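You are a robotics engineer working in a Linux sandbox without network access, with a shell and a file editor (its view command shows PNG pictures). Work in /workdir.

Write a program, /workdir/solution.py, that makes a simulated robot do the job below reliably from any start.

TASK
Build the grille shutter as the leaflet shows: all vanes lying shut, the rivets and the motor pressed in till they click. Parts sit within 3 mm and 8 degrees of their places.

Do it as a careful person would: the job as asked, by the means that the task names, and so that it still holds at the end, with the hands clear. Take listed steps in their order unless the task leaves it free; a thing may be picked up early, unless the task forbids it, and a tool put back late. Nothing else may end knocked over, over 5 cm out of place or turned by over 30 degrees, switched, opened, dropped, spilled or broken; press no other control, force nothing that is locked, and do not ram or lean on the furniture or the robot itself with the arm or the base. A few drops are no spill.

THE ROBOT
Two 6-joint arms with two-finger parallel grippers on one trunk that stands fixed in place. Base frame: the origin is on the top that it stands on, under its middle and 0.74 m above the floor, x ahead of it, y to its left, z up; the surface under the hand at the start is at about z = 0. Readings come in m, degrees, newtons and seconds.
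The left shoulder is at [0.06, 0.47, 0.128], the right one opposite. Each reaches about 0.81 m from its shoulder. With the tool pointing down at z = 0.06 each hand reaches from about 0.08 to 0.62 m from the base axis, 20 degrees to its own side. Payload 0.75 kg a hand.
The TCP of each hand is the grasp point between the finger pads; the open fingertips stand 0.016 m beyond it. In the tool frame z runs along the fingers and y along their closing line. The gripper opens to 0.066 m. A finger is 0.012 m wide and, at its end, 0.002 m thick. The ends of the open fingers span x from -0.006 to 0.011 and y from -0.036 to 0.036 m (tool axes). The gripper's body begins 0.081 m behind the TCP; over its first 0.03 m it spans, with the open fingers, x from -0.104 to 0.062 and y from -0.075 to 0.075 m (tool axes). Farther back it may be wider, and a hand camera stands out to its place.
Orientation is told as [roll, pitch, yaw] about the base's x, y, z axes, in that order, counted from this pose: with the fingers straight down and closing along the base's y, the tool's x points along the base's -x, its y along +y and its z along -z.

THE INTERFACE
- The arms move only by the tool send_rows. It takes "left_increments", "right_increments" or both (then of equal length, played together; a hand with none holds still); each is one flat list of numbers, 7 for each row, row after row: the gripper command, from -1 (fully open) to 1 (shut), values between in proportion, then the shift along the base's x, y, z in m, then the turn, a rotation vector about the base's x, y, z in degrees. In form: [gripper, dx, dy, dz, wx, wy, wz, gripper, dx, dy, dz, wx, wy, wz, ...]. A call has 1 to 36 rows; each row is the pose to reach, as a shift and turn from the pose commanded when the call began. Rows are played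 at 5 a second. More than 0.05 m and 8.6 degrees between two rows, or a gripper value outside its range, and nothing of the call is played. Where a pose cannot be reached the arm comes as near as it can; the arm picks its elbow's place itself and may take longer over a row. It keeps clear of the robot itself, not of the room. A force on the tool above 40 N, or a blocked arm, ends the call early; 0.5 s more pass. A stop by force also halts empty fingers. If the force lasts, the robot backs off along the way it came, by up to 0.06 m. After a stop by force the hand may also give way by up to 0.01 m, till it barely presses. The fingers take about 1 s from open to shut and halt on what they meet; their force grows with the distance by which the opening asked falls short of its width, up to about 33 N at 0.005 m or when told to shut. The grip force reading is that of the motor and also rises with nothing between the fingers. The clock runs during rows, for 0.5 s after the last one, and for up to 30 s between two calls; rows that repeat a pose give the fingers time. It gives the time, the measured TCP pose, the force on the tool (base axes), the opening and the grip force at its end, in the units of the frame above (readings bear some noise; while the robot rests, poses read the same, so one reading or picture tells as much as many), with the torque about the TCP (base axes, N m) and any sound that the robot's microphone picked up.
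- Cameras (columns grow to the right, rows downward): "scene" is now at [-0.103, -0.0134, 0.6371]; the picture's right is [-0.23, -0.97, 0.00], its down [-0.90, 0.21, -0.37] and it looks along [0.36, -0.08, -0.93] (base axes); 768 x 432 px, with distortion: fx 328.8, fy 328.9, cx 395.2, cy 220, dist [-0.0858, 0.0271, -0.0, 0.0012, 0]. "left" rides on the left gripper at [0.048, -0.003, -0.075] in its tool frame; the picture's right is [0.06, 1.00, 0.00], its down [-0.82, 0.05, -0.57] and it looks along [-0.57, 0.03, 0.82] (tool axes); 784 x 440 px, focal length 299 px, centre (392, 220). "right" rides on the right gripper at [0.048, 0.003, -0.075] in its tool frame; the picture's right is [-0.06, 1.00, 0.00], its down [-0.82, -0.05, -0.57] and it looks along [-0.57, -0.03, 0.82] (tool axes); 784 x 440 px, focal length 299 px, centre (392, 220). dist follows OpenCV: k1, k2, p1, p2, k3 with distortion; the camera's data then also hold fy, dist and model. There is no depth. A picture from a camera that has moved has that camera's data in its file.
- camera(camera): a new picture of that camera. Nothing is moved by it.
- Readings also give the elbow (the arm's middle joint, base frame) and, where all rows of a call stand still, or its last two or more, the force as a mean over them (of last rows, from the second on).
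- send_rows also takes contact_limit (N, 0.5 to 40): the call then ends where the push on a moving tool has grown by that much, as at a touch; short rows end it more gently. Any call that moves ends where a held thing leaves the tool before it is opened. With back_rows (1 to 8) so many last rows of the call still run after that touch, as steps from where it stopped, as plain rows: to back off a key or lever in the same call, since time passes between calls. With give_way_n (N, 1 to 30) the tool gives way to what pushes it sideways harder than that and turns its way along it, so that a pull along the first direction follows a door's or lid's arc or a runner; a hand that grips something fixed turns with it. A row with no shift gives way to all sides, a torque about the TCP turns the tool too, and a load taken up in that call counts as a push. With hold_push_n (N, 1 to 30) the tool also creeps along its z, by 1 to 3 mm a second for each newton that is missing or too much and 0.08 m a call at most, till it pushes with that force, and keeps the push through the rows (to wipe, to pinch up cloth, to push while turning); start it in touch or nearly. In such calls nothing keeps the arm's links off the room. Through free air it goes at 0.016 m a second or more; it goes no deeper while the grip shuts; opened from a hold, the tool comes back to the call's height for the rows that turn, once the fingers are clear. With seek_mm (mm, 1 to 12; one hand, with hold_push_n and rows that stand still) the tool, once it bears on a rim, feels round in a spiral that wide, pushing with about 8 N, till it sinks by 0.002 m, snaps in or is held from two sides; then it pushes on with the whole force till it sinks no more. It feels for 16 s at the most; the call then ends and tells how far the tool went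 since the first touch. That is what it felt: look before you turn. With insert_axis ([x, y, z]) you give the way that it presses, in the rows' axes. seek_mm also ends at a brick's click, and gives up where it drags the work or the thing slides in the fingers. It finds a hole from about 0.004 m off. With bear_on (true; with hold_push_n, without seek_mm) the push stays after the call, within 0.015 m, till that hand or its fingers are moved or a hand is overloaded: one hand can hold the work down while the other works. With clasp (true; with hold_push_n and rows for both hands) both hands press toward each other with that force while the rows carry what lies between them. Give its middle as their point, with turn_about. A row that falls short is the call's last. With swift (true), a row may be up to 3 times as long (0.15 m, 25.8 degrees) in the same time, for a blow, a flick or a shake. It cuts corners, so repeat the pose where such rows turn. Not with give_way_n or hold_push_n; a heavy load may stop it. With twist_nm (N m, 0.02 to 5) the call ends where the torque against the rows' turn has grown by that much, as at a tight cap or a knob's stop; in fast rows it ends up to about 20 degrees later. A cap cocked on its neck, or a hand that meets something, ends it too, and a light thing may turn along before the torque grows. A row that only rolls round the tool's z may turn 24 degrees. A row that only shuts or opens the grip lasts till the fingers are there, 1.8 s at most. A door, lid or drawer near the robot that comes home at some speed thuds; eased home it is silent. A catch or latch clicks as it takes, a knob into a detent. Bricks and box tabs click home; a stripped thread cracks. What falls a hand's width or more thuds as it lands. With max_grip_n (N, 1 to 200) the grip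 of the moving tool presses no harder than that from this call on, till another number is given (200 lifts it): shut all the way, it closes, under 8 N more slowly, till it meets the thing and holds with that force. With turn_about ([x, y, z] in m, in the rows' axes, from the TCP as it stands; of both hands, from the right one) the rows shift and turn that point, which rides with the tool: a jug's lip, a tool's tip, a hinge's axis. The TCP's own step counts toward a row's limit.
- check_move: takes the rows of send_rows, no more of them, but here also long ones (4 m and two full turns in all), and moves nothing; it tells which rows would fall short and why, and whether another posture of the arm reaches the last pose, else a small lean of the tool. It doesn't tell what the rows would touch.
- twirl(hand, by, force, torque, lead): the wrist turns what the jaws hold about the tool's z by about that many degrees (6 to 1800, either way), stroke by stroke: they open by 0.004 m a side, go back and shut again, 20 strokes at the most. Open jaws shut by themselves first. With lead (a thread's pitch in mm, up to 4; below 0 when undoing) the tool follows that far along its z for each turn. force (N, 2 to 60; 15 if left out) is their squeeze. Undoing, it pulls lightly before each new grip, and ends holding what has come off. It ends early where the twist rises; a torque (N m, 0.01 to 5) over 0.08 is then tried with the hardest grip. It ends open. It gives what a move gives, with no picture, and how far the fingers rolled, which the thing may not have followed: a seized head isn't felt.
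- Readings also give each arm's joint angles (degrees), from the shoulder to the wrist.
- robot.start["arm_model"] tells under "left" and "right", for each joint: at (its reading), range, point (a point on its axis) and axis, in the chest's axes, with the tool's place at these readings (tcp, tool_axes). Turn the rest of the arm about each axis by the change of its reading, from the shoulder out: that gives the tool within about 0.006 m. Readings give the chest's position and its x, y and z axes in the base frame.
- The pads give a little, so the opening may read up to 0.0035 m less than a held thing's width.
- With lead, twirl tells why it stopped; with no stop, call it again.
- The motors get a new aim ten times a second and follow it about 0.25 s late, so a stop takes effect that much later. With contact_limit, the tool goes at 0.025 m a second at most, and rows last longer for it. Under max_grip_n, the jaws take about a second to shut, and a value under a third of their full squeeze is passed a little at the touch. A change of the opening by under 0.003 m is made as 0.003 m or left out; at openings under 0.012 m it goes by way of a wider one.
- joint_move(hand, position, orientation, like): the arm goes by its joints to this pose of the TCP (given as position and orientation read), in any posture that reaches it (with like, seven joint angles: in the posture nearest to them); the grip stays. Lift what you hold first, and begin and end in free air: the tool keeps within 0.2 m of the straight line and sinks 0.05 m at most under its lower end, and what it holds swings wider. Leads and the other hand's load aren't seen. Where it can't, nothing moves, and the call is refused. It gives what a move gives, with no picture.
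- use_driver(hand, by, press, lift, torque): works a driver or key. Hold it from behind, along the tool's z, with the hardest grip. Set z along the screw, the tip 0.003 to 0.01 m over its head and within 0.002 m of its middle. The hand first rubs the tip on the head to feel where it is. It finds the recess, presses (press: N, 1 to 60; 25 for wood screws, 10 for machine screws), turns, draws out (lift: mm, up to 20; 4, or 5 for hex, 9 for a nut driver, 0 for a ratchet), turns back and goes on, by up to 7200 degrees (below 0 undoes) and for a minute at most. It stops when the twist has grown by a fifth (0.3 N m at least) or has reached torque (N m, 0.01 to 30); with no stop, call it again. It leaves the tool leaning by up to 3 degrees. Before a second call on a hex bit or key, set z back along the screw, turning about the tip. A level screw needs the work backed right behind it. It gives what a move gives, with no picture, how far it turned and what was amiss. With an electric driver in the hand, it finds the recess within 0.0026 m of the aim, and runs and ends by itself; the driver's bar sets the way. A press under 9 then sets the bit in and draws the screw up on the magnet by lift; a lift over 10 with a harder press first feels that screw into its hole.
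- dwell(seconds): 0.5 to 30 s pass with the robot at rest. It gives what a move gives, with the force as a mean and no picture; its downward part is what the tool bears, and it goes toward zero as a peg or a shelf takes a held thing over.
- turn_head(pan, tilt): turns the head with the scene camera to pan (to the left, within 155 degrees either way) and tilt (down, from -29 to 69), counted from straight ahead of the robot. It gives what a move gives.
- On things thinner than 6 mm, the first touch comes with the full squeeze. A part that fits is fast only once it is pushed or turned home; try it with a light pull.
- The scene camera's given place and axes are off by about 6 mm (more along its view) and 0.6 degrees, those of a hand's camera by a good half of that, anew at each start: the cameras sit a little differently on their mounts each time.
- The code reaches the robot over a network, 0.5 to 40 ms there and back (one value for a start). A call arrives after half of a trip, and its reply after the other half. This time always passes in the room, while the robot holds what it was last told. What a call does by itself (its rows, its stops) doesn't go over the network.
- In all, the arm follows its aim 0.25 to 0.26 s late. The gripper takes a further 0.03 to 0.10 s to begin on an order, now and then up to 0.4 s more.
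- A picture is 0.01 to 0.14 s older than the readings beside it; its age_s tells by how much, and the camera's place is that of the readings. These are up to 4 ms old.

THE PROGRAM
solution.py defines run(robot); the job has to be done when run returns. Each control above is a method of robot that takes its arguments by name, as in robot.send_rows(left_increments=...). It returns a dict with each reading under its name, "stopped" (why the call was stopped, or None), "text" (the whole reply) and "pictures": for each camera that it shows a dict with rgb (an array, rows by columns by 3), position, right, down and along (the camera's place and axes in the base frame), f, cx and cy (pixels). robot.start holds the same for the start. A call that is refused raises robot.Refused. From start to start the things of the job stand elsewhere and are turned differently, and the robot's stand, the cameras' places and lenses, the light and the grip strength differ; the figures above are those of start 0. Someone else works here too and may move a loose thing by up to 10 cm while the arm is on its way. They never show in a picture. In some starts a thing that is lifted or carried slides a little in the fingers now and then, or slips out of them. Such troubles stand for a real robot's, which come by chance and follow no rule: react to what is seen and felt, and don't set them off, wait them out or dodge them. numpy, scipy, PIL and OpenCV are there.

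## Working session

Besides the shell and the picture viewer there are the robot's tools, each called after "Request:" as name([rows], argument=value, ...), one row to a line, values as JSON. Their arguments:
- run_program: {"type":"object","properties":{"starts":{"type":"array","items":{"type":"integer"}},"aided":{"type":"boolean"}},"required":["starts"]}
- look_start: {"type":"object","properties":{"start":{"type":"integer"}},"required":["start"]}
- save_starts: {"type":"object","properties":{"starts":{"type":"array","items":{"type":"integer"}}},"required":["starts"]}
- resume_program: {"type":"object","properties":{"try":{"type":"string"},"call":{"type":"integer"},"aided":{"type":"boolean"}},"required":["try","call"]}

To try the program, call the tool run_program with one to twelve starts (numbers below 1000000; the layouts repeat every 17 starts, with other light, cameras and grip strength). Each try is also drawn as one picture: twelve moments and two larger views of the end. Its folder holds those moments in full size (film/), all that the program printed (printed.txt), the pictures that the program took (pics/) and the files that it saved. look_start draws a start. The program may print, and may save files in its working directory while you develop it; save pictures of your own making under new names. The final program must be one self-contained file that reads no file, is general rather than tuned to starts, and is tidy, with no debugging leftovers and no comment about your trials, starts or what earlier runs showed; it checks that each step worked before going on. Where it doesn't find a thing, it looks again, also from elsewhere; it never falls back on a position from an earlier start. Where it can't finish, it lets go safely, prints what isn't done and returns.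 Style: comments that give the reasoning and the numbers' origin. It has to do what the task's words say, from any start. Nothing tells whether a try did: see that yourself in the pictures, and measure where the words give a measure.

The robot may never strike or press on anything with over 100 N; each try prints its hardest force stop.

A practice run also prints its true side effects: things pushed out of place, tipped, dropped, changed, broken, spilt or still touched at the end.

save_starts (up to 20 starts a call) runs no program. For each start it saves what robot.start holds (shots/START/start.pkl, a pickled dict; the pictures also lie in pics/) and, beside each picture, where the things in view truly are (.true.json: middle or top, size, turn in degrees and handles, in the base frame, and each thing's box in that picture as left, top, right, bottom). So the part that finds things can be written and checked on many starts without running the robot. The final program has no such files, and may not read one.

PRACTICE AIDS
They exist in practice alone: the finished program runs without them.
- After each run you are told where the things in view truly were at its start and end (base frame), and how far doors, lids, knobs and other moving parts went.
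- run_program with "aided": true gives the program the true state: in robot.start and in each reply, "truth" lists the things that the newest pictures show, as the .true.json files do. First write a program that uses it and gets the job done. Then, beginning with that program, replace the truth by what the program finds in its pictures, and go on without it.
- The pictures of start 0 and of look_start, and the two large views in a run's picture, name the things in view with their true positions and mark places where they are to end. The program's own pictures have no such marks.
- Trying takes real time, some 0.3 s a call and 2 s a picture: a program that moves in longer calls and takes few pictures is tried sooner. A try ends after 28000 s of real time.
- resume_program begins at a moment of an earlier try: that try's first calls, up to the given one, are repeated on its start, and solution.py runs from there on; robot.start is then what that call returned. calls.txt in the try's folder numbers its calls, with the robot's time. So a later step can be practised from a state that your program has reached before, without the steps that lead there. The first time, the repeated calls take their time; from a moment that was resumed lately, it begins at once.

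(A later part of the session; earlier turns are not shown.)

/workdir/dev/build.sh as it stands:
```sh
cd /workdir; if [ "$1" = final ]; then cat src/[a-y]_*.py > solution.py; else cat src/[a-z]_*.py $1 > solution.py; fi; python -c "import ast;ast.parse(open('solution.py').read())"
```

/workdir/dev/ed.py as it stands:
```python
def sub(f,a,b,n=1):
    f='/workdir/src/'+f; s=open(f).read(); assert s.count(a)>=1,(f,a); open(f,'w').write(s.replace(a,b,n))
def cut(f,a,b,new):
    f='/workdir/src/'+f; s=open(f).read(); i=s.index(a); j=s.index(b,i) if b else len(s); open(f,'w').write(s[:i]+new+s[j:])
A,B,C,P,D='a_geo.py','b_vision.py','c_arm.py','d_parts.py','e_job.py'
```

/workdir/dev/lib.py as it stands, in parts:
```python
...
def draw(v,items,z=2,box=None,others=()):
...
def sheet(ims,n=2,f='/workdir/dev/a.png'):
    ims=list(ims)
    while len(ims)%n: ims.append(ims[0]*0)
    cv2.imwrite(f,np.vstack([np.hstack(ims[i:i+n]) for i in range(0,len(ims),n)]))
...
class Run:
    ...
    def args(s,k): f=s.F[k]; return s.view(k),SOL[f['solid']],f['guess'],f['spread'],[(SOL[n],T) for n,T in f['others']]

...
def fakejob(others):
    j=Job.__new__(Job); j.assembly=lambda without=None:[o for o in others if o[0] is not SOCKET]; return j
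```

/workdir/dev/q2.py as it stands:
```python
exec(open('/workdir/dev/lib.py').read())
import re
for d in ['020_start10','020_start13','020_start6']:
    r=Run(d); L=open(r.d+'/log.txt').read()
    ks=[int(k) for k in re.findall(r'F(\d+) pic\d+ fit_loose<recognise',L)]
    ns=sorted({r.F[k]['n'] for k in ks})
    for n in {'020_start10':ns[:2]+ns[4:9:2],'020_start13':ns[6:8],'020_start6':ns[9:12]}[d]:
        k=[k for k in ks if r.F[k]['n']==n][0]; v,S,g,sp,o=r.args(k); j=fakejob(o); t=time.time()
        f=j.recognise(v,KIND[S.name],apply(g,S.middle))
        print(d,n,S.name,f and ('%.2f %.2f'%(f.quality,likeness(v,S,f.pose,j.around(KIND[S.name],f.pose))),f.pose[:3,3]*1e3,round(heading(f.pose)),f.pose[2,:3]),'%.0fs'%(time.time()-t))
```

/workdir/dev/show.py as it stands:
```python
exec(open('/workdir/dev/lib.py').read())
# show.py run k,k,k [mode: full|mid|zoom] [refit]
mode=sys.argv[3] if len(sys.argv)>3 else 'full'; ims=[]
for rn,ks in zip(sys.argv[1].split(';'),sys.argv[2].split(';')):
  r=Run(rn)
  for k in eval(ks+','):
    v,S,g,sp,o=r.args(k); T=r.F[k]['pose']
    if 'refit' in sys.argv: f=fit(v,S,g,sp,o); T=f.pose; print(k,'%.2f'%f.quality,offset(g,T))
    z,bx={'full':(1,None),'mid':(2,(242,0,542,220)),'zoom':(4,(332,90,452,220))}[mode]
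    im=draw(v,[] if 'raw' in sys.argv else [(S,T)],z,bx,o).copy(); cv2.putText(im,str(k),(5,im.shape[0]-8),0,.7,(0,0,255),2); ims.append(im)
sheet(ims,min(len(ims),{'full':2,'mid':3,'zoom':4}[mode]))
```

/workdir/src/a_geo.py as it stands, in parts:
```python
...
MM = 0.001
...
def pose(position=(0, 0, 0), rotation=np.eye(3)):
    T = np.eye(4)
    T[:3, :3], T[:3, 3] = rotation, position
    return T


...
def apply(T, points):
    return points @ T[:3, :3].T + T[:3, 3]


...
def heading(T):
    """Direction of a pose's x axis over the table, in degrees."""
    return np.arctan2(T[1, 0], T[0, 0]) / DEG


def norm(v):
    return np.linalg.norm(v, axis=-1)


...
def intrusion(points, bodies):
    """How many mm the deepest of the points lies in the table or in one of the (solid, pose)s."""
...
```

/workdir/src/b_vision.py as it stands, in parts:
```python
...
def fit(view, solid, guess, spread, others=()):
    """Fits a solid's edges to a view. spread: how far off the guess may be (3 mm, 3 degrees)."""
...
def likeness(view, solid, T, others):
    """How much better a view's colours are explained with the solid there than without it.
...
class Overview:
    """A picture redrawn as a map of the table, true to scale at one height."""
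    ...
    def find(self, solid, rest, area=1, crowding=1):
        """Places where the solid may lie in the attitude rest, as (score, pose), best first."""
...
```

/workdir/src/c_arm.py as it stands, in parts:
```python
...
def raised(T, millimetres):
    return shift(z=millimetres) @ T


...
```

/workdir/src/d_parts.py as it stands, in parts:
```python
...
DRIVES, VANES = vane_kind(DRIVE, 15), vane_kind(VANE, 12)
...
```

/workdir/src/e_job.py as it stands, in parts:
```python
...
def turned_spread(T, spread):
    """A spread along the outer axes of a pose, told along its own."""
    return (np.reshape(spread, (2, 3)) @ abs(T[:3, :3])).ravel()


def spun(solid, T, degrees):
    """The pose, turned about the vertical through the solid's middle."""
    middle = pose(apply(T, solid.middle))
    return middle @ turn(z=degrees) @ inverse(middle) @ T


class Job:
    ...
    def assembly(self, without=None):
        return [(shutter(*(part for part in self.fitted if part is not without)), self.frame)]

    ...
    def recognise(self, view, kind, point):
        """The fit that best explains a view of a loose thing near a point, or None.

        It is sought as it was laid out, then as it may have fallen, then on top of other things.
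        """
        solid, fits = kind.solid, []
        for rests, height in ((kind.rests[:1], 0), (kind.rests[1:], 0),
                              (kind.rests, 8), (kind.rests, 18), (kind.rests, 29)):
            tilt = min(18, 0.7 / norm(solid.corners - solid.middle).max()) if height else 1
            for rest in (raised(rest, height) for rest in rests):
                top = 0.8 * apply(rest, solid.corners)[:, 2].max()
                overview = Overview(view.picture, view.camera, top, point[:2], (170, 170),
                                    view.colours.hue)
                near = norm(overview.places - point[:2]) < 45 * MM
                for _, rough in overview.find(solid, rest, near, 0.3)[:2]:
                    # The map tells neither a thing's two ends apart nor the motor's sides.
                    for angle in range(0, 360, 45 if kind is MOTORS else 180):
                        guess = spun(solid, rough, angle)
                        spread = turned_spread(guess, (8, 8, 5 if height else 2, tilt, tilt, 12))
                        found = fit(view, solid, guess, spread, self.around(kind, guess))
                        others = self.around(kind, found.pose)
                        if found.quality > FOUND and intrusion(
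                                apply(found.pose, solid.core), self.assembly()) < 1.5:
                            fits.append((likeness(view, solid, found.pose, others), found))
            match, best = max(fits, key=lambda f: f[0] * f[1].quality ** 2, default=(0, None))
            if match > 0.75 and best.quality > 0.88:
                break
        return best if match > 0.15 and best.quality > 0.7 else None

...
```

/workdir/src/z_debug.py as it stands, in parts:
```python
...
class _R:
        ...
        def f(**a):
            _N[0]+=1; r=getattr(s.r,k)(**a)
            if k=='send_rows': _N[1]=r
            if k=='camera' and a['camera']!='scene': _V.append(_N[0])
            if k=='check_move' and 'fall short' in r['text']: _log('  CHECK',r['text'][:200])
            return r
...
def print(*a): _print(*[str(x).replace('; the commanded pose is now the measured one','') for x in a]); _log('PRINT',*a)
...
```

```bash
cd /workdir; ls runs | tail -20; ls dev
```

```text
016_start3
016_start5
016_start7
017_start0
017_start7
018_start7
019_start0
019_start12
019_start4
019_start8
020_start1
020_start10
020_start11
020_start13
020_start2
020_start3
020_start5
020_start6
020_start8
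020_start9
a.png
b.png
base0.py
build.sh
c.png
c1.py
c2.py
cr.py
crop.py
ed.py
f1.py
fg.py
frame.pkl
frame2.pkl
g2.py
g_frame.py
g_parts.py
h1.py
j1.py
j2.py
j3.py
j4.py
j5.pkl
j5.py
j6.py
k1.py
k12.pkl
k15.pkl
k2.py
k3.py
k4.py
k5.py
k9.pkl
kin0.py
lag.py
lib.py
m0.png
m1.png
m2.png
m2.py
mont.py
q1.py
q2.py
r1.py
s1.py
sag.py
sag2.py
show.py
src_v1
src_v2
src_v3
sum.sh
t1.py
t2.pkl
t2.py
v0.py
v1.py
x1.py
```

```bash
cd /workdir; cat > dev/q3.py <<'E'
exec(open('/workdir/dev/lib.py').read())
import re
r=Run('020_start10'); L=open(r.d+'/log.txt').read()
ks=[int(k) for k in re.findall(r'F(\d+) pic\d+ fit_loose<recognise',L)]
k=ks[0]; v,S,g,sp,o=r.args(k); j=fakejob(o); point=apply(g,S.middle)
print(S.name,point*1e3,r.F[k]['q'],r.F[k]['pose'][:3,3]*1e3,[s.name for s,_ in o])
rest=DRIVES.rests[0]; top=0.8*apply(rest,S.corners)[:,2].max()
ov=Overview(v.picture,v.camera,top,point[:2],(170,170),v.colours.hue)
near=norm(ov.places-point[:2])<45*MM
for s,T in ov.find(S,rest,near,.3):
    print(s,T[:3,3]*1e3,heading(T))
    for a in (0,180):
        gg=spun(S,T,a); f=fit(v,S,gg,turned_spread(gg,(8,8,2,1,1,12)),o); print(a,f.quality,f.pose[:3,3]*1e3,heading(f.pose),intrusion(apply(f.pose,S.core),o),likeness(v,S,f.pose,o))
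sheet([draw(v,[(S,r.F[k]['pose'])],1)],1)
E
python dev/q3.py
```

```text
drive vane [316. 174.   9.] 0.9866666666666667 [309.09 191.58  -1.69] ['frame']
0.8372541 [311.02 193.79   0.  ] -97.5
0 0.9868421052631579 [309.09 191.58  -1.68] -94.89307907150565 1.784863254043624 0.6591796880203623
180 0.7142857142857143 [306.52 162.7   -6.84] 85.15762941555194 7.0591985266871635 0.6113438988817022
0.25605816 [334.54 140.73   0.  ] 157.5
0 0.2642857142857143 [340.33 142.11   0.76] 174.45586168813625 -0.4497290706185178 0.013500921922078949
180 0.19457013574660634 [320.4  143.86   0.53] -4.357123791926351 -0.7233997660813 0.015995402960564665
0.22241002 [287.51 217.44   0.  ] -29.999999999999996
0 0.09663865546218488 [296.37 217.84  -0.06] -35.87756408761937 -0.27408540309929413 0.05863293527960683
180 0.17857142857142858 [333.73 207.01   0.35] 175.21151310566907 -0.9727563668798621 0.024099787589598277
```

```bash
cd /workdir; python - <<'E'
exec(open('dev/ed.py').read())
sub(D,"apply(found.pose, solid.core), self.assembly()) < 1.5:","apply(raised(found.pose, 1), solid.core), self.assembly()) < 3:")
sub(D,"if match > 0.75 and best.quality > 0.88:","if match > 0.42 and best.quality > 0.85:")
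E
python dev/q2.py; sh dev/build.sh
```

```text
020_start10 105 drive vane ('0.99 0.66', array([309.09, 191.58,  -1.68]), -95, array([ 0.01, -0.01,  1.  ])) 1s
020_start10 144 vane ('1.00 0.72', array([ 54.89, 179.48,   0.85]), -97, array([ 0.01, -0.01,  1.  ])) 0s
020_start10 257 keeper bar ('1.00 0.64', array([  99.8 , -231.02,   -0.62]), 66, array([ 0., -0.,  1.])) 1s
020_start10 322 rivet ('1.00 1.47', array([ 199.27, -224.74,   24.25]), -172, array([-0.  , -0.01,  1.  ])) 0s
020_start10 428 motor ('0.91 1.22', array([ 297.05, -301.15,   -0.39]), -81, array([0., 0., 1.])) 1s
020_start13 349 keeper bar ('1.00 0.52', array([ -21.9 , -303.5 ,    8.75]), 86, array([-0.,  1.,  0.])) 1s
020_start13 356 keeper bar ('1.00 0.53', array([  -9.86, -304.42,    8.61]), -94, array([0., 1., 0.])) 1s
020_start6 531 vane ('0.88 0.47', array([ 134.44, -105.57,    8.42]), -119, array([0.04, 0.01, 1.  ])) 0s
020_start6 539 vane None 5s
020_start6 560 vane None 5s
```

Request:
run_program(starts=[1,5,11,13])

```text
start 1: the program ran to its end; ended at 543 s after 475 calls; force stops 0; side effects: none; picture: runs/021_start1/film.png
truly, at the start (base frame, m): shutter frame middle [0.218, -0.047, 0.015], turned -104.0 degrees; drive vane middle [0.273, 0.145, 0.009], turned -96.0 degrees; shutter vane middle [0.271, 0.232, 0.009], turned -85.0 degrees; shutter vane middle [0.04, 0.138, 0.009], turned -98.0 degrees; shutter vane middle [0.048, 0.24, 0.009], turned -69.0 degrees; keeper bar middle [0.078, -0.176, 0.006], turned -92.0 degrees; keeper bar middle [0.138, -0.303, 0.006], turned -92.0 degrees; push rivet middle [0.198, -0.281, 0.022], turned -85.0 degrees; push rivet middle [0.202, -0.325, 0.022], turned -85.0 degrees; shutter motor middle [0.336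, -0.25, 0.018], turned -104.0 degrees; leaflet middle [0.484, 0.012, 0.133], turned -85.0 degrees; rivet holder middle [0.2, -0.303, 0.013], turned -85.0 degrees; parts bin middle [0.49, -0.55, 0.063], turned -87.0 degrees; parts bin middle [0.49, 0.45, 0.063], turned -93.0 degrees
truly, at the end (base frame, m): shutter frame middle [0.217, -0.048, 0.015], turned -104.0 degrees; drive vane middle [0.22, 0.018, 0.02], turned -103.0 degrees; shutter vane middle [0.183, -0.109, 0.02], turned -104.0 degrees; shutter vane middle [0.203, -0.024, 0.02], turned -104.0 degrees; shutter vane middle [0.193, -0.066, 0.02], turned -103.0 degrees; keeper bar middle [0.261, -0.044, 0.026], turned -104.0 degrees; keeper bar middle [0.141, -0.015, 0.026], turned -104.0 degrees; push rivet middle [0.261, -0.045, 0.028], turned -63.0 degrees; push rivet middle [0.141, -0.016, 0.028], turned -60.0 degrees; shutter motor middle [0.308, 0.012, 0.022], turned -104.0 degrees; rivet holder middle [0.2, -0.302, 0.013], turned -85.0 degrees; parts bin middle [0.49, 0.45, 0.063], turned -93.0 degrees; parts bin middle [0.49, -0.55, 0.063], turned -87.0 degrees; leaflet middle [0.484, 0.012, 0.133], turned -85.0 degrees
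The shutter is built.
calls 475 cpu 74

start 5: the program ran to its end; ended at 613 s after 514 calls; force stops 0; side effects: none; picture: runs/021_start5/film.png
truly, at the start (base frame, m): shutter frame middle [0.192, -0.033, 0.015], turned -72.0 degrees; drive vane middle [0.25, 0.147, 0.009], turned -83.0 degrees; shutter vane middle [0.328, 0.245, 0.009], turned -81.0 degrees; shutter vane middle [0.051, 0.171, 0.009], turned -93.0 degrees; shutter vane middle [0.016, 0.261, 0.009], turned -110.0 degrees; keeper bar middle [-0.013, -0.293, 0.006], turned -100.0 degrees; keeper bar middle [0.102, -0.28, 0.006], turned -119.0 degrees; push rivet middle [0.202, -0.287, 0.022], turned -95.0 degrees; push rivet middle [0.199, -0.331, 0.022], turned -95.0 degrees; shutter motor middle [0.282, -0.253, 0.018], turned -87.0 degrees; leaflet middle [0.472, -0.054, 0.133], turned -93.0 degrees; rivet holder middle [0.201, -0.309, 0.013], turned -95.0 degrees
truly, at the end (base frame, m): shutter frame middle [0.222, -0.038, 0.015], turned -91.0 degrees; drive vane middle [0.21, 0.026, 0.02], turned -91.0 degrees; shutter vane middle [0.202, -0.061, 0.02], turned -91.0 degrees; shutter vane middle [0.203, -0.017, 0.02], turned -91.0 degrees; shutter vane middle [0.2, -0.105, 0.02], turned -91.0 degrees; keeper bar middle [0.141, -0.023, 0.026], turned -91.0 degrees; keeper bar middle [0.264, -0.026, 0.026], turned -91.0 degrees; push rivet middle [0.264, -0.026, 0.028], turned -58.0 degrees; push rivet middle [0.14, -0.023, 0.028], turned -59.0 degrees; shutter motor middle [0.298, 0.039, 0.022], turned -91.0 degrees; rivet holder middle [0.2, -0.31, 0.013], turned -95.0 degrees; parts bin middle [0.49, 0.45, 0.063], turned -93.0 degrees; parts bin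 middle [0.49, -0.55, 0.063], turned -87.0 degrees; leaflet middle [0.472, -0.054, 0.133], turned -93.0 degrees
The shutter is built.
calls 514 cpu 98

start 11: the program ran to its end; ended at 744 s after 618 calls; force stops 0; side effects: none; picture: runs/021_start11/film.png
truly, at the start (base frame, m): shutter frame middle [0.189, -0.074, 0.015], turned -93.0 degrees; drive vane middle [0.239, 0.147, 0.009], turned -56.0 degrees; shutter vane middle [0.226, 0.285, 0.009], turned -109.0 degrees; shutter vane middle [0.03, 0.12, 0.009], turned -104.0 degrees; shutter vane middle [0.026, 0.233, 0.009], turned -109.0 degrees; keeper bar middle [0.042, -0.212, 0.006], turned -91.0 degrees; keeper bar middle [0.116, -0.323, 0.006], turned -95.0 degrees; push rivet middle [0.183, -0.267, 0.022], turned -84.0 degrees; push rivet middle [0.188, -0.311, 0.022], turned -84.0 degrees; shutter motor middle [0.28, -0.313, 0.018], turned -55.0 degrees; leaflet middle [0.486, -0.135, 0.133], turned -85.0 degrees; rivet holder middle [0.185, -0.289, 0.013], turned -84.0 degrees; parts bin middle [0.49, -0.55, 0.063], turned -87.0 degrees
truly, at the end (base frame, m): shutter frame middle [0.191, -0.049, 0.015], turned -106.0 degrees; drive vane middle [0.195, 0.016, 0.02], turned -106.0 degrees; shutter vane middle [0.152, -0.109, 0.02], turned -106.0 degrees; shutter vane middle [0.178, -0.024, 0.02], turned -106.0 degrees; shutter vane middle [0.165, -0.066, 0.02], turned -106.0 degrees; keeper bar middle [0.235, -0.048, 0.026], turned -106.0 degrees; keeper bar middle [0.327, -0.083, 0.006], turned -106.0 degrees; push rivet middle [0.183, -0.267, 0.022], turned -84.0 degrees; push rivet middle [0.188, -0.311, 0.022], turned -84.0 degrees; shutter motor middle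 [0.28, -0.313, 0.018], turned -55.0 degrees; rivet holder middle [0.185, -0.289, 0.013], turned -84.0 degrees; parts bin middle [0.49, 0.45, 0.063], turned -93.0 degrees; leaflet middle [0.486, -0.135, 0.133], turned -85.0 degrees; parts bin middle [0.49, -0.55, 0.063], turned -87.0 degrees
Trying the near keeper bar again: it has slid too far in the fingers
Trying the near keeper bar again: it does not go into its seat
Trying the near keeper bar again: the keeper bar is not between the fingers
Trying the near keeper bar again: the keeper bar is no longer where it lay
Trying the near keeper bar again: the keeper bar is no longer where it lay
Trying the near keeper bar again: the keeper bar is no longer where it lay
Trying the near keeper bar again: the keeper bar is not between the fingers
Trying the near keeper bar again: the keeper bar is no longer where it lay
Trying the near keeper bar again: the keeper bar is no longer where it lay
Giving up: the near keeper bar could not be fitted
Not done: the near keeper bar, the far rivet, the near rivet, the motor
calls 618 cpu 117

start 13: the program ran to its end; ended at 516 s after 438 calls; force stops 0; side effects: none; picture: runs/021_start13/film.png
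truly, at the start (base frame, m): shutter frame middle [0.2, -0.035, 0.015], turned -121.0 degrees; drive vane middle [0.216, 0.174, 0.009], turned -91.0 degrees; shutter vane middle [0.289, 0.271, 0.009], turned -63.0 degrees; shutter vane middle [0.038, 0.166, 0.009], turned -91.0 degrees; shutter vane middle [0.103, 0.247, 0.009], turned -90.0 degrees; keeper bar middle [-0.012, -0.305, 0.006], turned -107.0 degrees; keeper bar middle [0.109, -0.271, 0.006], turned -96.0 degrees; push rivet middle [0.205, -0.223, 0.022], turned -95.0 degrees; push rivet middle [0.202, -0.267, 0.022], turned -95.0 degrees; shutter motor middle [0.284, -0.255, 0.018], turned -68.0 degrees; leaflet middle [0.467, -0.016, 0.133], turned -86.0 degrees; rivet holder middle [0.203, -0.245, 0.013], turned -95.0 degrees; parts bin middle [0.49, 0.45, 0.063], turned -93.0 degrees
truly, at the end (base frame, m): shutter frame middle [0.201, -0.035, 0.015], turned -120.0 degrees; drive vane middle [0.223, 0.026, 0.02], turned -121.0 degrees; shutter vane middle [0.194, -0.009, 0.02], turned -120.0 degrees; shutter vane middle [0.172, -0.047, 0.02], turned -121.0 degrees; shutter vane middle [0.15, -0.085, 0.02], turned -120.0 degrees; keeper bar middle [0.137, 0.017, 0.026], turned -120.0 degrees; keeper bar middle [0.244, -0.045, 0.026], turned -120.0 degrees; push rivet middle [0.244, -0.046, 0.028], turned -94.0 degrees; push rivet middle [0.137, 0.017, 0.028], turned -42.0 degrees; shutter motor middle [0.305, -0.005, 0.022], turned -120.0 degrees; rivet holder middle [0.203, -0.245, 0.013], turned -94.0 degrees; parts bin middle [0.49, 0.45, 0.063], turned -93.0 degrees; parts bin middle [0.49, -0.55, 0.063], turned -87.0 degrees; leaflet middle [0.467, -0.016, 0.133], turned -86.0 degrees
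The shutter is built.
calls 438 cpu 73
```

```bash
cd /workdir; grep -nE "PRINT|GRASP|LAY|REC|heard|stopped" runs/021_start11/log.txt | cut -c1-170 | tail -48
```

```text
95:  GRASP frame right 0 [168. -73.  -0.] -93 up [0. 0. 1.] lean 0
119:  REC F35 pic106 drive vane 4 fits [238. 150.   9.] q0.88 like 0.65 [221.6 157.5  -0.7] -56 up [ 0. -0.  1.]
121:  GRASP drive vane left 0 [222. 158.  -1.] -56 up [ 0. -0.  1.] lean 0
167:  REC F44 pic141 vane 36 fits [ 30. 124.   9.] q0.95 like 0.65 [ 31.9 132.4  -3.2] -104 up [0.05 0.02 1.  ]
169:  GRASP vane left 0 [ 32. 132.  -3.] -104 up [0.1 0.  1. ] lean 3
210:  REC F53 pic179 vane 4 fits [ 26. 236.   9.] q1.00 like 0.73 [ 26.6 247.1   0.6] -109 up [ 0. -0.  1.]
212:  GRASP vane left 0 [ 27. 247.   1.] -109 up [ 0. -0.  1.] lean 0
252:  REC F62 pic216 vane 4 fits [226. 292.   9.] q0.98 like 0.73 [227.2 301.8  -0.4] -109 up [-0.   -0.01  1.  ]
254:  GRASP vane left 0 [227. 302.  -0.] -109 up [-0. -0.  1.] lean 0
293:  REC F71 pic252 keeper bar 4 fits [  48. -212.    6.] q0.86 like 0.80 [  40.9 -212.4   -1.1] 89 up [ 0.   -0.01  1.  ]
295:  GRASP keeper bar right 0 [  41. -212.   -1.] -91 up [-0.  0.  1.] lean 1
365:  REC F90 pic315 keeper bar 4 fits [ 122. -322.    6.] q0.87 like 0.85 [ 116.4 -321.7   -0.2] -95 up [0.   0.02 1.  ]
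367:  GRASP keeper bar right 0 [ 116. -322.   -0.] -95 up [0. 0. 1.] lean 1
386:PRINT Trying the near keeper bar again: it has slid too far in the fingers
388:  LAY [ 240. -200.    0.] -174 up [0. 0. 1.]
407:  REC F96 pic355 keeper bar 4 fits [ 240. -200.    6.] q1.00 like 0.74 [ 237.9 -199.8   -0.4] 6 up [0. 0. 1.]
409:  GRASP keeper bar right 0 [ 238. -200.   -0.] -174 up [-0. -0.  1.] lean 0
491:PRINT Trying the near keeper bar again: it does not go into its seat
493:  LAY [320. -80.   0.] -106 up [0. 0. 1.]
517:  REC F119 pic454 keeper bar 16 fits [320. -80.   6.] q0.90 like 0.62 [324.9 -76.4  16.2] -106 up [-0.01  0.98 -0.17]
521:  GRASP keeper bar right 15 [325. -76.  16.] -106 up [-0.   1.  -0.2] lean 10
530:PRINT Trying the near keeper bar again: the keeper bar is not between the fingers
547:  REC F122 pic483 keeper bar 16 fits [321. -75.  15.] q0.94 like 0.67 [330.5 -78.1  15.7] -106 up [-0.    0.98 -0.19]
551:  GRASP keeper bar right 16 [331. -78.  16.] -106 up [-0.   1.  -0.2] lean 11
558:PRINT Trying the near keeper bar again: the keeper bar is no longer where it lay
572:  REC F125 pic507 keeper bar 16 fits [325. -77.  15.] q0.94 like 0.68 [318.8 -74.   15.4] 74 up [-0.    0.99  0.17]
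575:  GRASP keeper bar right 33 [319. -74.  15.] -106 up [ 0.  -1.   0.2] lean 10
581:PRINT Trying the near keeper bar again: the keeper bar is no longer where it lay
595:  REC F128 pic528 keeper bar 16 fits [324. -76.  16.] q0.95 like 0.67 [318.8 -74.1  15.1] 74 up [0.   0.98 0.18]
598:  GRASP keeper bar right 33 [319. -74.  15.] -106 up [-0.  -1.   0.2] lean 10
604:PRINT Trying the near keeper bar again: the keeper bar is no longer where it lay
618:  REC F131 pic549 keeper bar 16 fits [325. -76.  16.] q0.95 like 0.67 [318.6 -74.   15.4] 74 up [0.   0.98 0.18]
621:  GRASP keeper bar right 22 [319. -74.  15.] 74 up [0.  1.  0.2] lean 24
635:PRINT Trying the near keeper bar again: the keeper bar is not between the fingers
652:  REC F134 pic581 keeper bar 16 fits [325. -73.  15.] q0.95 like 0.70 [318.9 -73.6  15.3] 74 up [-0.    0.98  0.17]
655:  GRASP keeper bar right 25 [319. -74.  15.] 74 up [-0.   1.   0.2] lean 24
662:PRINT Trying the near keeper bar again: the keeper bar is no longer where it lay
676:  REC F137 pic603 keeper bar 16 fits [325. -75.  16.] q0.93 like 0.69 [330.7 -78.3  15.3] -106 up [-0.    0.99 -0.17]
680:  GRASP keeper bar right 16 [331. -78.  15.] -106 up [-0.   1.  -0.2] lean 10
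687:PRINT Trying the near keeper bar again: the keeper bar is no longer where it lay
688:PRINT Giving up: the near keeper bar could not be fitted
692:PRINT Not done: the near keeper bar, the far rivet, the near rivet, the motor
```

```bash
cd /workdir; sed -n '293,520p' runs/021_start11/log.txt | grep -vE "settle|rest<|SURVEY" | cut -c1-190
```

```text
  REC F71 pic252 keeper bar 4 fits [  48. -212.    6.] q0.86 like 0.80 [  40.9 -212.4   -1.1] 89 up [ 0.   -0.01  1.  ]
  SEAT fetch<advance<build the far keeper bar False q0.86 [ 204.5 -145.1  -22.    -0.4    1.5 -165.7]
  GRASP keeper bar right 0 [  41. -212.   -1.] -91 up [-0.  0.  1.] lean 1
c255 t314 r follow<move<travel 20 [  41.2 -213.6   72.8] [-0.9  0.  89. ] F [-0.8, 0.4, 2.6] w65.7 0.1 
c257 t316 r follow<move<grasp 2 [  40.6 -214.2   38.5] [-1.1  0.5 89.3] F [0.7, -0.4, 1.9] w39.6 0.0 
   F72 pic259 grasp<set_in<fetch keeper bar q1.00 d [-0.36  0.23  0.25  0.   -0.18 -0.06] at [  41.1  -212.05   -0.81] -90.6
c260 t318 r follow<move<grasp 2 [  40.4 -213.8   17.9] [-0.7  0.6 89.5] F [-0.4, 0.5, 3.0] w29.6 0.0 
c261 t319 r fingers<grasp<set_in 3 [  40.9 -213.5   17.1] [-0.7  0.4 89.4] F [-1.3, 2.5, 5.3] w15.1 33.0 
c262 t321 r follow<move<lift 7 [  40.7 -213.    72.4] [-0.6  0.2 89.7] F [-0.2, 1.0, -4.6] w15.1 32.8 
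c263 t324 r follow<move<travel 12 [211.3 -47.5  84. ] [ 0.2  0.1 75. ] F [-0.6, -2.1, 0.5] w15.1 33.1 
   F73 pic265 measure_load<measure<insert keeper bar q0.97 d [-0.22  0.06  0.04 -0.14 -0.02 -0.01] at [211.77 -45.81  66.06] -105.0
   F74 pic265 track_frame<measure<insert shutter q0.93 d [-0.5  -0.76 -0.61  0.34  0.17 -0.03] at [169.24 -49.89  -0.36] -104.9
c266 t326 r follow<move<insert 2 [232.6 -52.5  55.1] [-0.1  0.1 75.2] F [-0.3, 0.9, 2.2] w15.1 32.6 
   F75 pic268 measure_load<measure<insert keeper bar q1.00 d [-0.08 -0.02 -0.1  -0.09  0.08 -0.  ] at [233.02 -51.46  35.11] -104.8
   F76 pic268 track_frame<measure<insert shutter q0.95 d [-0.48 -0.57 -0.12  0.01  0.01  0.05] at [168.81 -49.28  -0.48] -104.8
c272 t331 r follow<lower<insert 3 [232.  -51.3  45.7] [-0.2 -0.2 75.2] F [0.2, -0.7, 13.7] w15.1 33.0 
   F77 pic273 measure_load<insert<set_in keeper bar q0.99 d [ 0.08  0.   -0.04  0.03 -0.56 -0.04] at [232.66 -49.47  27.75] -104.9
c274 t332 r follow<move<lift 3 [231.7 -51.2  62.7] [-0.1  0.3 75.3] F [0.3, 0.4, -4.1] w15.1 32.7 
c275 t334 r follow<move<travel 3 [206.  -45.3  83.6] [-0.3 -0.  75.7] F [1.2, 3.8, -1.3] w15.1 33.4 
   F78 pic277 measure_load<measure<insert keeper bar q0.99 d [ 0.11 -0.01  0.18  0.02 -0.19  0.01] at [206.44 -43.85  65.94] -104.3
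   F79 pic277 track_frame<measure<insert shutter q0.92 d [ 0.64  0.24  0.21  0.03 -0.05 -0.1 ] at [168.88 -49.95  -0.28] -104.9
c278 t336 r follow<move<insert 2 [233.5 -53.1  56. ] [-0.5 -0.5 74.9] F [0.0, 1.0, 2.3] w15.1 33.0 
   F80 pic280 measure_load<measure<insert keeper bar q0.99 d [-0.11 -0.01 -0.18 -0.04  0.14 -0.  ] at [233.45 -51.32  34.25] -104.8
   F81 pic280 track_frame<measure<insert shutter q0.92 d [-0.43 -0.24 -0.33  0.    0.02  0.08] at [168.76 -49.48  -0.61] -104.9
c285 t341 r follow<lower<insert 3 [231.6 -51.4  45.9] [-0.4 -0.7 75.3] F [-0.4, 0.0, 14.9] w15.1 32.7 
   F82 pic286 measure_load<insert<set_in keeper bar q1.00 d [ 0.09 -0.02  0.02 -0.06 -0.45  0.02] at [232.24 -49.55  27.97] -104.8
c287 t342 r follow<move<lift 3 [232.1 -51.2  63.7] [-0.3 -0.6 75.3] F [-1.4, -0.1, -4.1] w15.1 33.2 
c288 t344 r follow<move<travel 3 [206.1 -46.2  83.2] [-0.3 -0.8 75.6] F [2.9, 7.5, -1.3] w15.1 33.2 
   F83 pic290 measure_load<measure<insert keeper bar q1.00 d [ 0.08 -0.02  0.14 -0.08 -0.13  0.02] at [206.72 -44.56  65.43] -104.5
   F84 pic290 track_frame<measure<insert shutter q0.94 d [ 0.29  0.26  0.31 -0.09  0.01 -0.07] at [168.94 -49.82  -0.3 ] -104.9
c291 t346 r follow<move<insert 2 [233.9 -55.1  55.6] [-0.3 -0.7 74.7] F [0.1, 1.7, 0.8] w15.1 33.1 
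   F85 pic293 measure_load<measure<insert keeper bar q0.99 d [-0.09 -0.01 -0.16 -0.14  0.13 -0.  ] at [233.73 -52.86  34.89] -105.0
   F86 pic293 track_frame<measure<insert shutter q0.93 d [-0.51  0.24  0.03  0.    0.04  0.03] at [169.3  -49.4   -0.27] -104.9
c300 t353 r follow<lower<insert 4 [232.1 -53.9  39.5] [-0.6 -0.9 75.1] F [0.2, 2.2, 2.2] w15.1 32.4 
c301 t354 r follow<lower<insert 1 [232.1 -54.1  38.2] [-0.6 -0.8 75.1] F [-0.6, -0.5, 2.6] w15.1 33.3 
   F87 pic302 measure_load<insert<set_in keeper bar q0.98 d [ 0.02  0.02 -0.03  0.04 -0.06 -0.04] at [232.83 -52.25  20.27] -105.0
c303 t356 r fingers<release<set_in 3 [232.6 -53.2  37.5] [-0.6 -1.1 75.1] F [1.0, -0.2, 0.4] w24.1 0.0 
c304 t357 r follow<move<release 4 [232.8 -52.8  62.1] [-0.6 -1.  75.2] F [-0.7, -0.2, -2.9] w24.1 0.1 
c305 t358 r follow<move<lift 3 [233.5 -52.2  81.8] [-0.6 -1.1 75.3] F [0.3, 0.8, -4.2] w66.0 0.0 
c306 t360 r follow<move<travel 3 [208.9 -46.   81.4] [-0.5 -1.  75.6] F [2.9, 5.3, -1.6] w66.0 0.2 
   F88 pic308 track_frame<set_in<fetch shutter q0.77 d [ 0.86 -0.   -0.   -0.04 -0.13 -0.14] at [169.08 -50.23  -0.27] -105.0
   F89 pic308 inspect<set_in<fetch keeper bar q0.99 d [ 0.13 -0.06  0.07  0.18 -0.05 -0.04] at [232.76 -51.88  19.39] -105.1
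  SEAT inspect<set_in<fetch the far keeper bar True q0.99 [ 0.1 -0.1  0.1  0.2 -0.1 -0. ]
c309 t365 r follow<move<travel 17 [ 261.1 -361.3  202.1] [ 0.2 -0.4 -0.1] F [4.0, 3.4, 1.2] w66.0 0.0 
c313 t372 r follow<move<travel 12 [ 107.5 -307.   104.6] [-0.1  0.4  0.1] F [2.1, 0.8, 2.3] w66.0 0.0 
  REC F90 pic315 keeper bar 4 fits [ 122. -322.    6.] q0.87 like 0.85 [ 116.4 -321.7   -0.2] -95 up [0.   0.02 1.  ]
  SEAT fetch<advance<build the near keeper bar False q0.87 [290.8  81.5 -20.3   1.    0.2   9.8]
  GRASP keeper bar right 0 [ 116. -322.   -0.] -95 up [0. 0. 1.] lean 1
c318 t379 r follow<move<travel 20 [ 115.5 -322.5   75.3] [-1.1  0.1 84.4] F [0.9, 0.0, 2.5] w66.0 0.1 
c321 t381 r follow<move<grasp 2 [ 115.6 -323.5   39.6] [-1.2  0.1 84.8] F [0.8, 0.3, 1.3] w40.0 0.1 
   F91 pic323 grasp<set_in<fetch keeper bar q0.99 d [-0.01  0.22  0.2  -0.03 -0.08 -0.01] at [ 116.6  -321.67    0.02] -95.3
c324 t383 r follow<move<grasp 3 [ 116.3 -324.6   19. ] [-0.9  0.4 84.6] F [-1.1, 0.3, 0.5] w30.0 0.0 
c328 t387 r fingers<grasp<set_in 3 [ 115.5 -323.6   18.4] [-0.5  0.5 84.8] F [1.0, 3.7, 1.2] w15.1 33.2 
c329 t389 r follow<move<lift 7 [ 115.6 -324.2   73.2] [-0.7  0.2 84.8] F [-0.3, 1.8, -8.9] w15.2 33.1 
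c330 t393 r follow<move<travel 17 [136.4 -27.9  86.1] [ 0.4  0.5 75.1] F [-0.1, -3.6, 3.4] w15.1 33.0 
   F92 pic332 measure_load<measure<insert keeper bar q0.34 d [-0.59 -0.14 -0.1   0.1  -0.09  1.25] at [136.99 -25.36  67.5 ] -103.8
   F93 pic332 measure_load<measure<insert keeper bar q0.90 d [-3.82 -0.02  3.75  0.03 37.08 -0.21] at [137.93 -22.27  71.35] -105.2
   F94 pic332 track_frame<measure<insert shutter q0.81 d [-5.32 -1.66 -0.31  0.18  0.05 -1.12] at [168.85 -44.66  -0.59] -106.2
  CHECK right hand would fall short: row 7 (row 7: joint 5 at its end (1 is at the shoulder); short by 0.046 m and 1.0 degrees; another posture of the arm reaches the last pose)
PRINT Trying the near keeper bar again: it has slid too far in the fingers
c334 t395 r follow<move<lift 1 [136.3 -27.9  85.9] [ 0.4  0.5 75.1] F [0.0, -2.3, 3.3] w15.1 32.6 
  LAY [ 240. -200.    0.] -174 up [0. 0. 1.]
c336 t400 r follow<move<travel 18 [ 245.3 -201.    67.8] [ 0.1 37.5  6.3] F [0.1, 0.7, 2.5] w15.1 33.4 
c338 t402 r follow<move<lay_down 2 [ 244.7 -201.7   23.3] [ 0.2 37.5  6.6] F [0.3, 1.3, 2.2] w15.1 33.0 
c340 t403 r follow<lower<lay_down 2 [ 242.5 -199.4   15.6] [ 0.6 37.8  6.7] F [-2.6, -3.8, 1.9] w15.1 32.9 
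c341 t404 r fingers<release<lay_down 3 [ 242.7 -198.6   14.9] [ 0.6 37.9  6.8] F [-4.9, -3.7, 2.8] w24.2 0.4 
c342 t406 r follow<move<release 4 [ 259.  -197.5   32.4] [ 1.  38.   7.1] F [-0.5, 0.5, -4.2] w24.1 0.1 
c343 t407 r follow<move<lift 3 [ 259.6 -197.5   49.7] [ 1.  38.2  7.2] F [0.2, 0.1, -4.4] w65.9 0.0 
c344 t409 r follow<move<lift 6 [ 260.8 -197.8   87.8] [ 1.1 38.3  7.4] F [-0.6, -0.1, -3.2] w65.9 0.1 
c345 t412 r follow<move<travel 13 [ 260.4 -359.8  202.2] [ 0.2 -0.5 -0.1] F [3.2, 3.1, 1.5] w65.9 0.0 
c349 t420 r follow<move<travel 20 [ 171.2 -107.1  182.8] [ -0.1 -10.   89.8] F [-1.6, -5.5, -1.7] w65.9 0.0 
   F95 pic351 sight_frame<views_of_frame<review shutter q0.93 d [ 2.27 -2.84  0.14  0.03 -0.   -1.09] at [169.22 -44.32   0.14] -106.1
c353 t426 r follow<move<travel 20 [ 221.5 -199.2  106. ] [0.3 0.3 0.3] F [0.1, 0.4, 2.7] w65.9 0.1 
  REC F96 pic355 keeper bar 4 fits [ 240. -200.    6.] q1.00 like 0.74 [ 237.9 -199.8   -0.4] 6 up [0. 0. 1.]
  SEAT fetch<advance<build the near keeper bar False q1.00 [145.4 171.1 -20.2   0.2  -0.1 112.4]
  GRASP keeper bar right 0 [ 238. -200.   -0.] -174 up [-0. -0.  1.] lean 0
c358 t429 r follow<move<travel 3 [ 236.5 -198.8   75.8] [0.3 0.  5.8] F [0.0, 0.3, 2.6] w65.9 0.1 
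c361 t432 r follow<move<grasp 2 [ 235.9 -199.6   40.1] [ 0.1 -0.2  6.4] F [1.4, 0.5, 2.1] w39.9 0.1 
   F97 pic363 grasp<set_in<fetch keeper bar q1.00 d [-0.21 -0.19  0.35  0.02 -0.11  0.  ] at [ 238.08 -199.6    -0.06] -173.7
c364 t434 r follow<move<grasp 3 [ 235.3 -199.2   20.1] [-0.  -0.1  6.4] F [1.0, 2.0, 2.7] w29.9 0.1 
c371 t439 r fingers<grasp<set_in 3 [ 236.4 -199.1   20. ] [-0.1  0.2  6.4] F [-3.2, -3.5, 0.4] w15.1 32.9 
c372 t441 r follow<move<lift 7 [ 236.  -198.1   76.3] [0.2 0.2 7.1] F [0.9, 1.1, -3.3] w15.1 33.5 
c373 t445 r follow<move<travel 17 [136.4 -20.6  89.5] [-0.  -0.2 74.5] F [0.7, 5.2, 0.4] w15.1 33.0 
   F98 pic375 measure_load<measure<insert keeper bar q0.99 d [-0.14  0.05 -0.01 -0.11  0.05 -0.02] at [136.81 -18.85  69.44] -105.7
   F99 pic375 track_frame<measure<insert shutter q0.89 d [ 0.42 -0.55 -0.72  0.14 -0.07 -0.01] at [168.57 -44.56  -0.58] -106.1
c376 t448 r follow<move<insert 2 [111.9 -13.9  56.5] [-0.3  0.4 74.2] F [1.1, -1.6, 0.6] w15.1 32.8 
   F100 pic378 measure_load<measure<insert keeper bar q0.99 d [-0.07  0.02 -0.06 -0.09  0.01 -0.02] at [112.69 -12.27  35.42] -105.9
   F101 pic378 track_frame<measure<insert shutter q0.86 d [ 0.09  0.41 -0.24  0.05 -0.03 -0.17] at [168.94 -44.76  -0.82] -106.3
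c389 t458 r follow<lower<insert 3 [113.5 -13.8  46.8] [-0.4 -0.2 73.7] F [-0.3, -2.6, 7.7] w15.1 33.0 
   F102 pic390 measure_load<insert<set_in keeper bar q0.98 d [ 0.05  0.01 -0.02  0.08 -0.36  0.04] at [114.17 -12.03  26.69] -106.4
c391 t459 r follow<move<lift 3 [113.8 -13.4  63.7] [-0.6 -0.  73.8] F [-0.5, -0.1, -4.2] w15.1 33.1 
c392 t460 r follow<move<travel 3 [137.8 -20.9  84.9] [-0.4  0.1 73.7] F [1.3, 5.7, -1.0] w15.1 33.1 
   F103 pic394 measure_load<measure<insert keeper bar q0.97 d [ 0.04 -0.01  0.07  0.15  0.11  0.03] at [138.45 -19.27  64.89] -106.4
   F104 pic394 track_frame<measure<insert shutter q0.89 d [-0.23 -0.23  0.23  0.   -0.01  0.14] at [168.78 -44.47  -0.59] -106.1
c395 t462 r follow<move<insert 2 [110.7 -14.3  57.8] [-0.4  0.4 74.2] F [0.7, 0.3, 1.9] w15.1 32.5 
   F105 pic397 measure_load<measure<insert keeper bar q0.99 d [-0.06  0.04 -0.05  0.05  0.02 -0.02] at [112.54 -12.61  33.59] -105.8
   F106 pic397 track_frame<measure<insert shutter q0.86 d [ 0.24  0.33 -0.37  0.03  0.01 -0.18] at [169.03 -44.8   -0.96] -106.3
c400 t466 r follow<lower<insert 3 [113.5 -13.9  46.6] [-0.1 -0.2 73.7] F [-1.8, -2.9, 9.2] w15.1 32.6 
   F107 pic401 measure_load<insert<set_in keeper bar q0.98 d [-0.   -0.    0.04 -0.02  0.13 -0.02] at [114.11 -12.06  26.58] -106.4
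c402 t468 r follow<move<lift 3 [113.9 -14.1  63.4] [-0.3 -0.  73.8] F [1.0, 0.3, -4.2] w15.1 32.7 
c403 t469 r follow<move<travel 3 [136.3 -24.   83.8] [-0.4  0.8 73.7] F [-0.2, 4.0, -1.3] w15.1 33.7 
   F108 pic405 measure_load<measure<insert keeper bar q0.98 d [ 0.03 -0.01  0.06  0.08  0.14  0.03] at [136.91 -22.73  63.92] -106.4
   F109 pic405 track_frame<measure<insert shutter q0.82 d [-0.55 -0.43  0.27  0.07 -0.03  0.02] at [168.78 -44.15  -0.69] -106.3
c406 t471 r follow<move<insert 2 [110.5 -14.7  57.6] [-0.4  0.6 74.3] F [-0.5, 1.2, 1.8] w15.1 33.2 
   F110 pic408 measure_load<measure<insert keeper bar q0.99 d [-0.04  0.03 -0.03 -0.    0.02 -0.02] at [112.14 -12.97  33.86] -106.2
   F111 pic408 track_frame<measure<insert shutter q0.82 d [ 0.13  0.2  -0.38  0.05 -0.02 -0.1 ] at [168.93 -44.33  -1.07] -106.4
c414 t477 r follow<lower<insert 3 [113.4 -13.8  45.8] [-0.5 -0.  73.6] F [0.4, -1.5, 9.6] w15.1 33.1 
   F112 pic415 measure_load<insert<set_in keeper bar q0.98 d [-0.08  0.02  0.03  0.03  0.43 -0.04] at [114.15 -12.01  25.81] -106.6
c416 t479 r follow<move<lift 3 [111.9 -13.2  63.7] [-0.6  0.3 73.8] F [0.9, 0.1, -5.4] w15.1 33.5 
c417 t480 r follow<move<travel 3 [137.8 -20.9  83.3] [-0.5  1.4 73.5] F [0.7, 4.5, -3.1] w15.1 32.9 
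   F113 pic419 measure_load<measure<insert keeper bar q0.98 d [ 0.02 -0.05  0.04 -0.03  0.18  0.03] at [138.4  -19.57  63.37] -106.5
   F114 pic419 track_frame<measure<insert shutter q0.87 d [-0.3  -0.54  0.59 -0.05  0.1   0.06] at [168.49 -43.89  -0.49] -106.3
c420 t482 r follow<move<insert 2 [110.2 -10.6  58.1] [-0.5  1.1 74.3] F [0.8, 1.2, 1.7] w15.1 33.3 
   F115 pic423 measure_load<measure<insert keeper bar q1.00 d [-0.03 -0.   -0.02 -0.17  0.01 -0.02] at [111.9  -10.91  31.91] -106.1
   F116 pic423 track_frame<measure<insert shutter q0.86 d [ 0.18  0.32 -0.45  0.03 -0.02 -0.14] at [168.76 -44.15  -0.94] -106.5
c428 t488 r follow<lower<insert 3 [112.8 -11.9  47.7] [-0.2  0.6 73.7] F [-0.3, -2.5, 12.8] w15.1 32.8 
   F117 pic429 measure_load<insert<set_in keeper bar q0.98 d [ 0.08  0.02 -0.05  0.09 -0.54  0.02] at [113.39 -10.33  27.62] -106.4
c430 t490 r follow<move<lift 3 [112.9 -11.2  65.2] [-0.4  0.8 73.8] F [0.6, 0.7, -4.3] w15.1 32.8 
PRINT Trying the near keeper bar again: it does not go into its seat
c431 t491 r follow<move<lift 3 [112.7 -11.1  83.2] [-0.5  0.8 73.8] F [0.5, 0.5, -3.6] w15.1 32.6 
  LAY [320. -80.   0.] -106 up [0. 0. 1.]
c433 t494 r follow<move<travel 13 [320.2 -81.8  76.7] [-0.2  0.4 73.6] F [0.7, 1.1, 2.4] w15.1 32.7 
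c435 t496 r follow<move<lay_down 2 [320.4 -82.8  30.4] [-0.2  0.5 73.6] F [0.1, 0.1, 2.2] w15.1 33.4 
c438 t498 r follow<lower<lay_down 2 [319.9 -81.9  21.8] [-0.2  0.4 73.7] F [-2.4, -4.5, 1.2] w15.1 32.3 
c439 t499 r follow<lower<lay_down 1 [319.3 -80.8  20.1] [-0.1  0.6 73.8] F [-3.2, -6.6, 0.6] w15.1 33.3 
c440 t500 r fingers<release<lay_down 3 [319.  -79.8  20.3] [ 0.1  0.4 73.7] F [-2.0, -2.5, 0.7] w24.1 0.0 
c441 t502 r follow<move<release 4 [318.8 -79.1  44.5] [ 0.1  0.6 73.7] F [0.7, 0.3, -4.4] w24.1 0.0 
c442 t503 r follow<move<lift 3 [318.7 -78.8  62.8] [ 0.1  0.4 73.7] F [-0.6, -1.2, -3.5] w66.0 0.0 
c443 t504 r follow<move<lift 6 [318.7 -78.3 101.7] [ 0.1  0.4 73.8] F [-0.4, 0.3, -3.6] w66.0 0.1 
c444 t508 r follow<move<travel 16 [ 259.4 -360.1  203. ] [ 0.4 -0.5  0.7] F [3.3, 2.9, 1.7] w66.0 0.1 
c448 t516 r follow<move<travel 20 [ 169.6 -105.3  181.7] [-0.2 -9.9 89.9] F [-1.7, -4.9, -1.9] w66.0 0.1 
   F118 pic450 sight_frame<views_of_frame<review shutter q0.93 d [ 3.6  -2.83  0.07  0.02 -0.02 -1.29] at [168.88 -43.6    0.07] -106.3
c452 t522 r follow<move<travel 20 [300.6 -80.  106. ] [0.3 0.  0.4] F [-3.8, -6.4, -1.0] w66.0 0.0 
  REC F119 pic454 keeper bar 16 fits [320. -80.   6.] q0.90 like 0.62 [324.9 -76.4  16.2] -106 up [-0.01  0.98 -0.17]
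  SEAT fetch<advance<build the near keeper bar False q0.90 [  2.7 221.   -3.6 100.    0.3  -0.3]
  CHECK right hand would fall short: row 5, 6, 7, 8, 9 (row 5: joint 6 at its end (1 is at the shoulder); short by 0.011 m and 41.0 degrees; another posture of the arm reaches the last pose)
  CHECK right hand would fall short: row 5, 6, 7, 8, 9 (row 5: joint 6 at its end (1 is at the shoulder); short by 0.013 m and 43.0 degrees; another posture of the arm reaches the last pose)
```

```bash
cd /workdir; python dev/show.py 021_start11 119,122,44,96 full
```

```text
(no output)
```

View /workdir/dev/a.png

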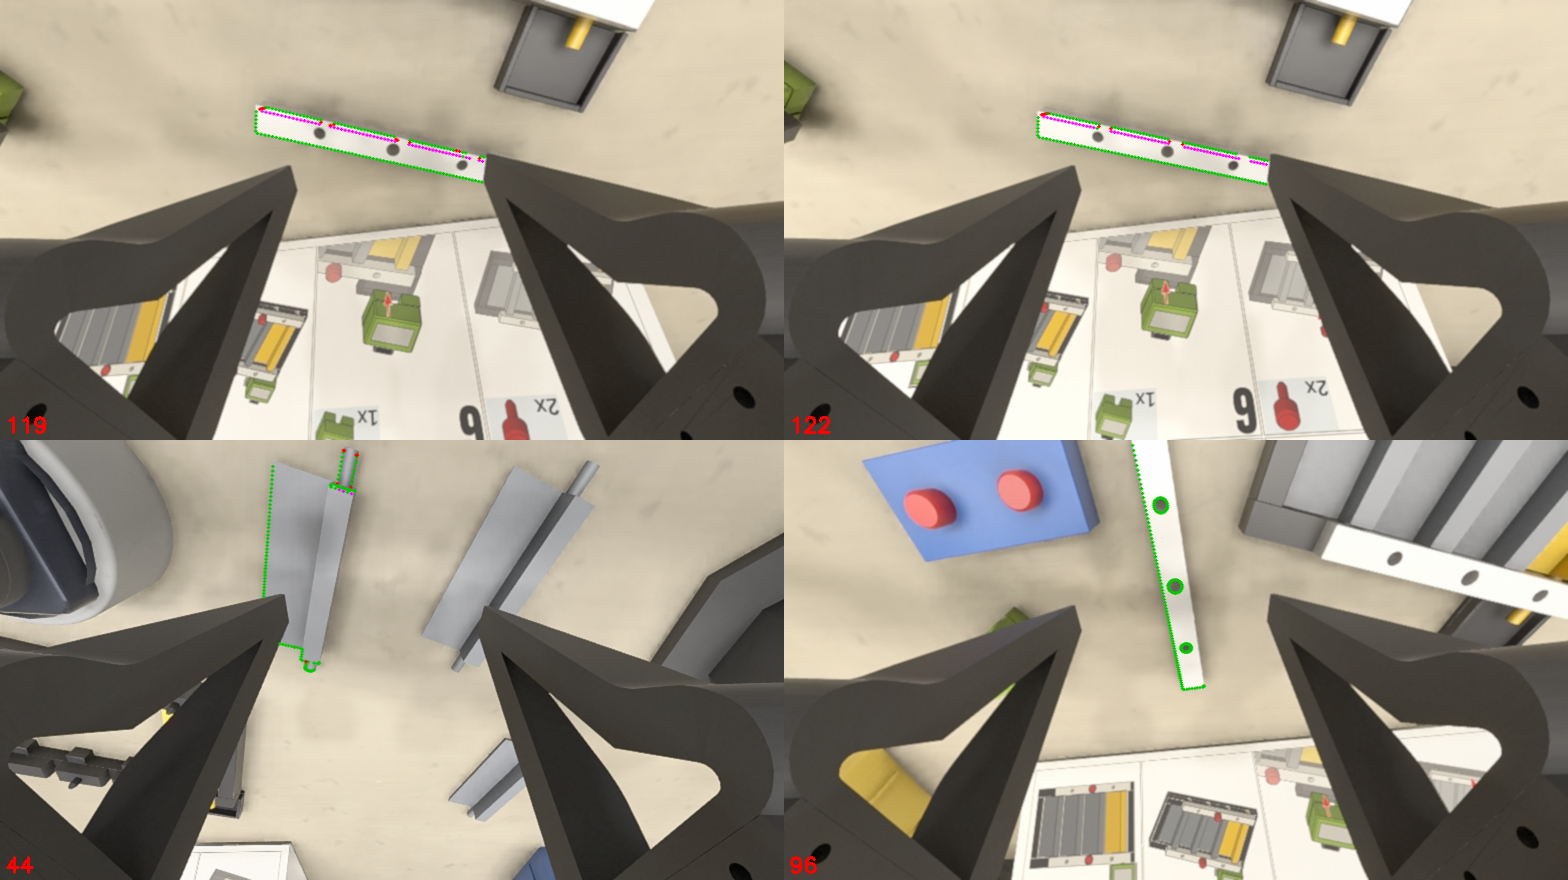

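```bash
cd /workdir; python dev/show.py 021_start11 74,76,99,101 full
```

```text
(no output)
```

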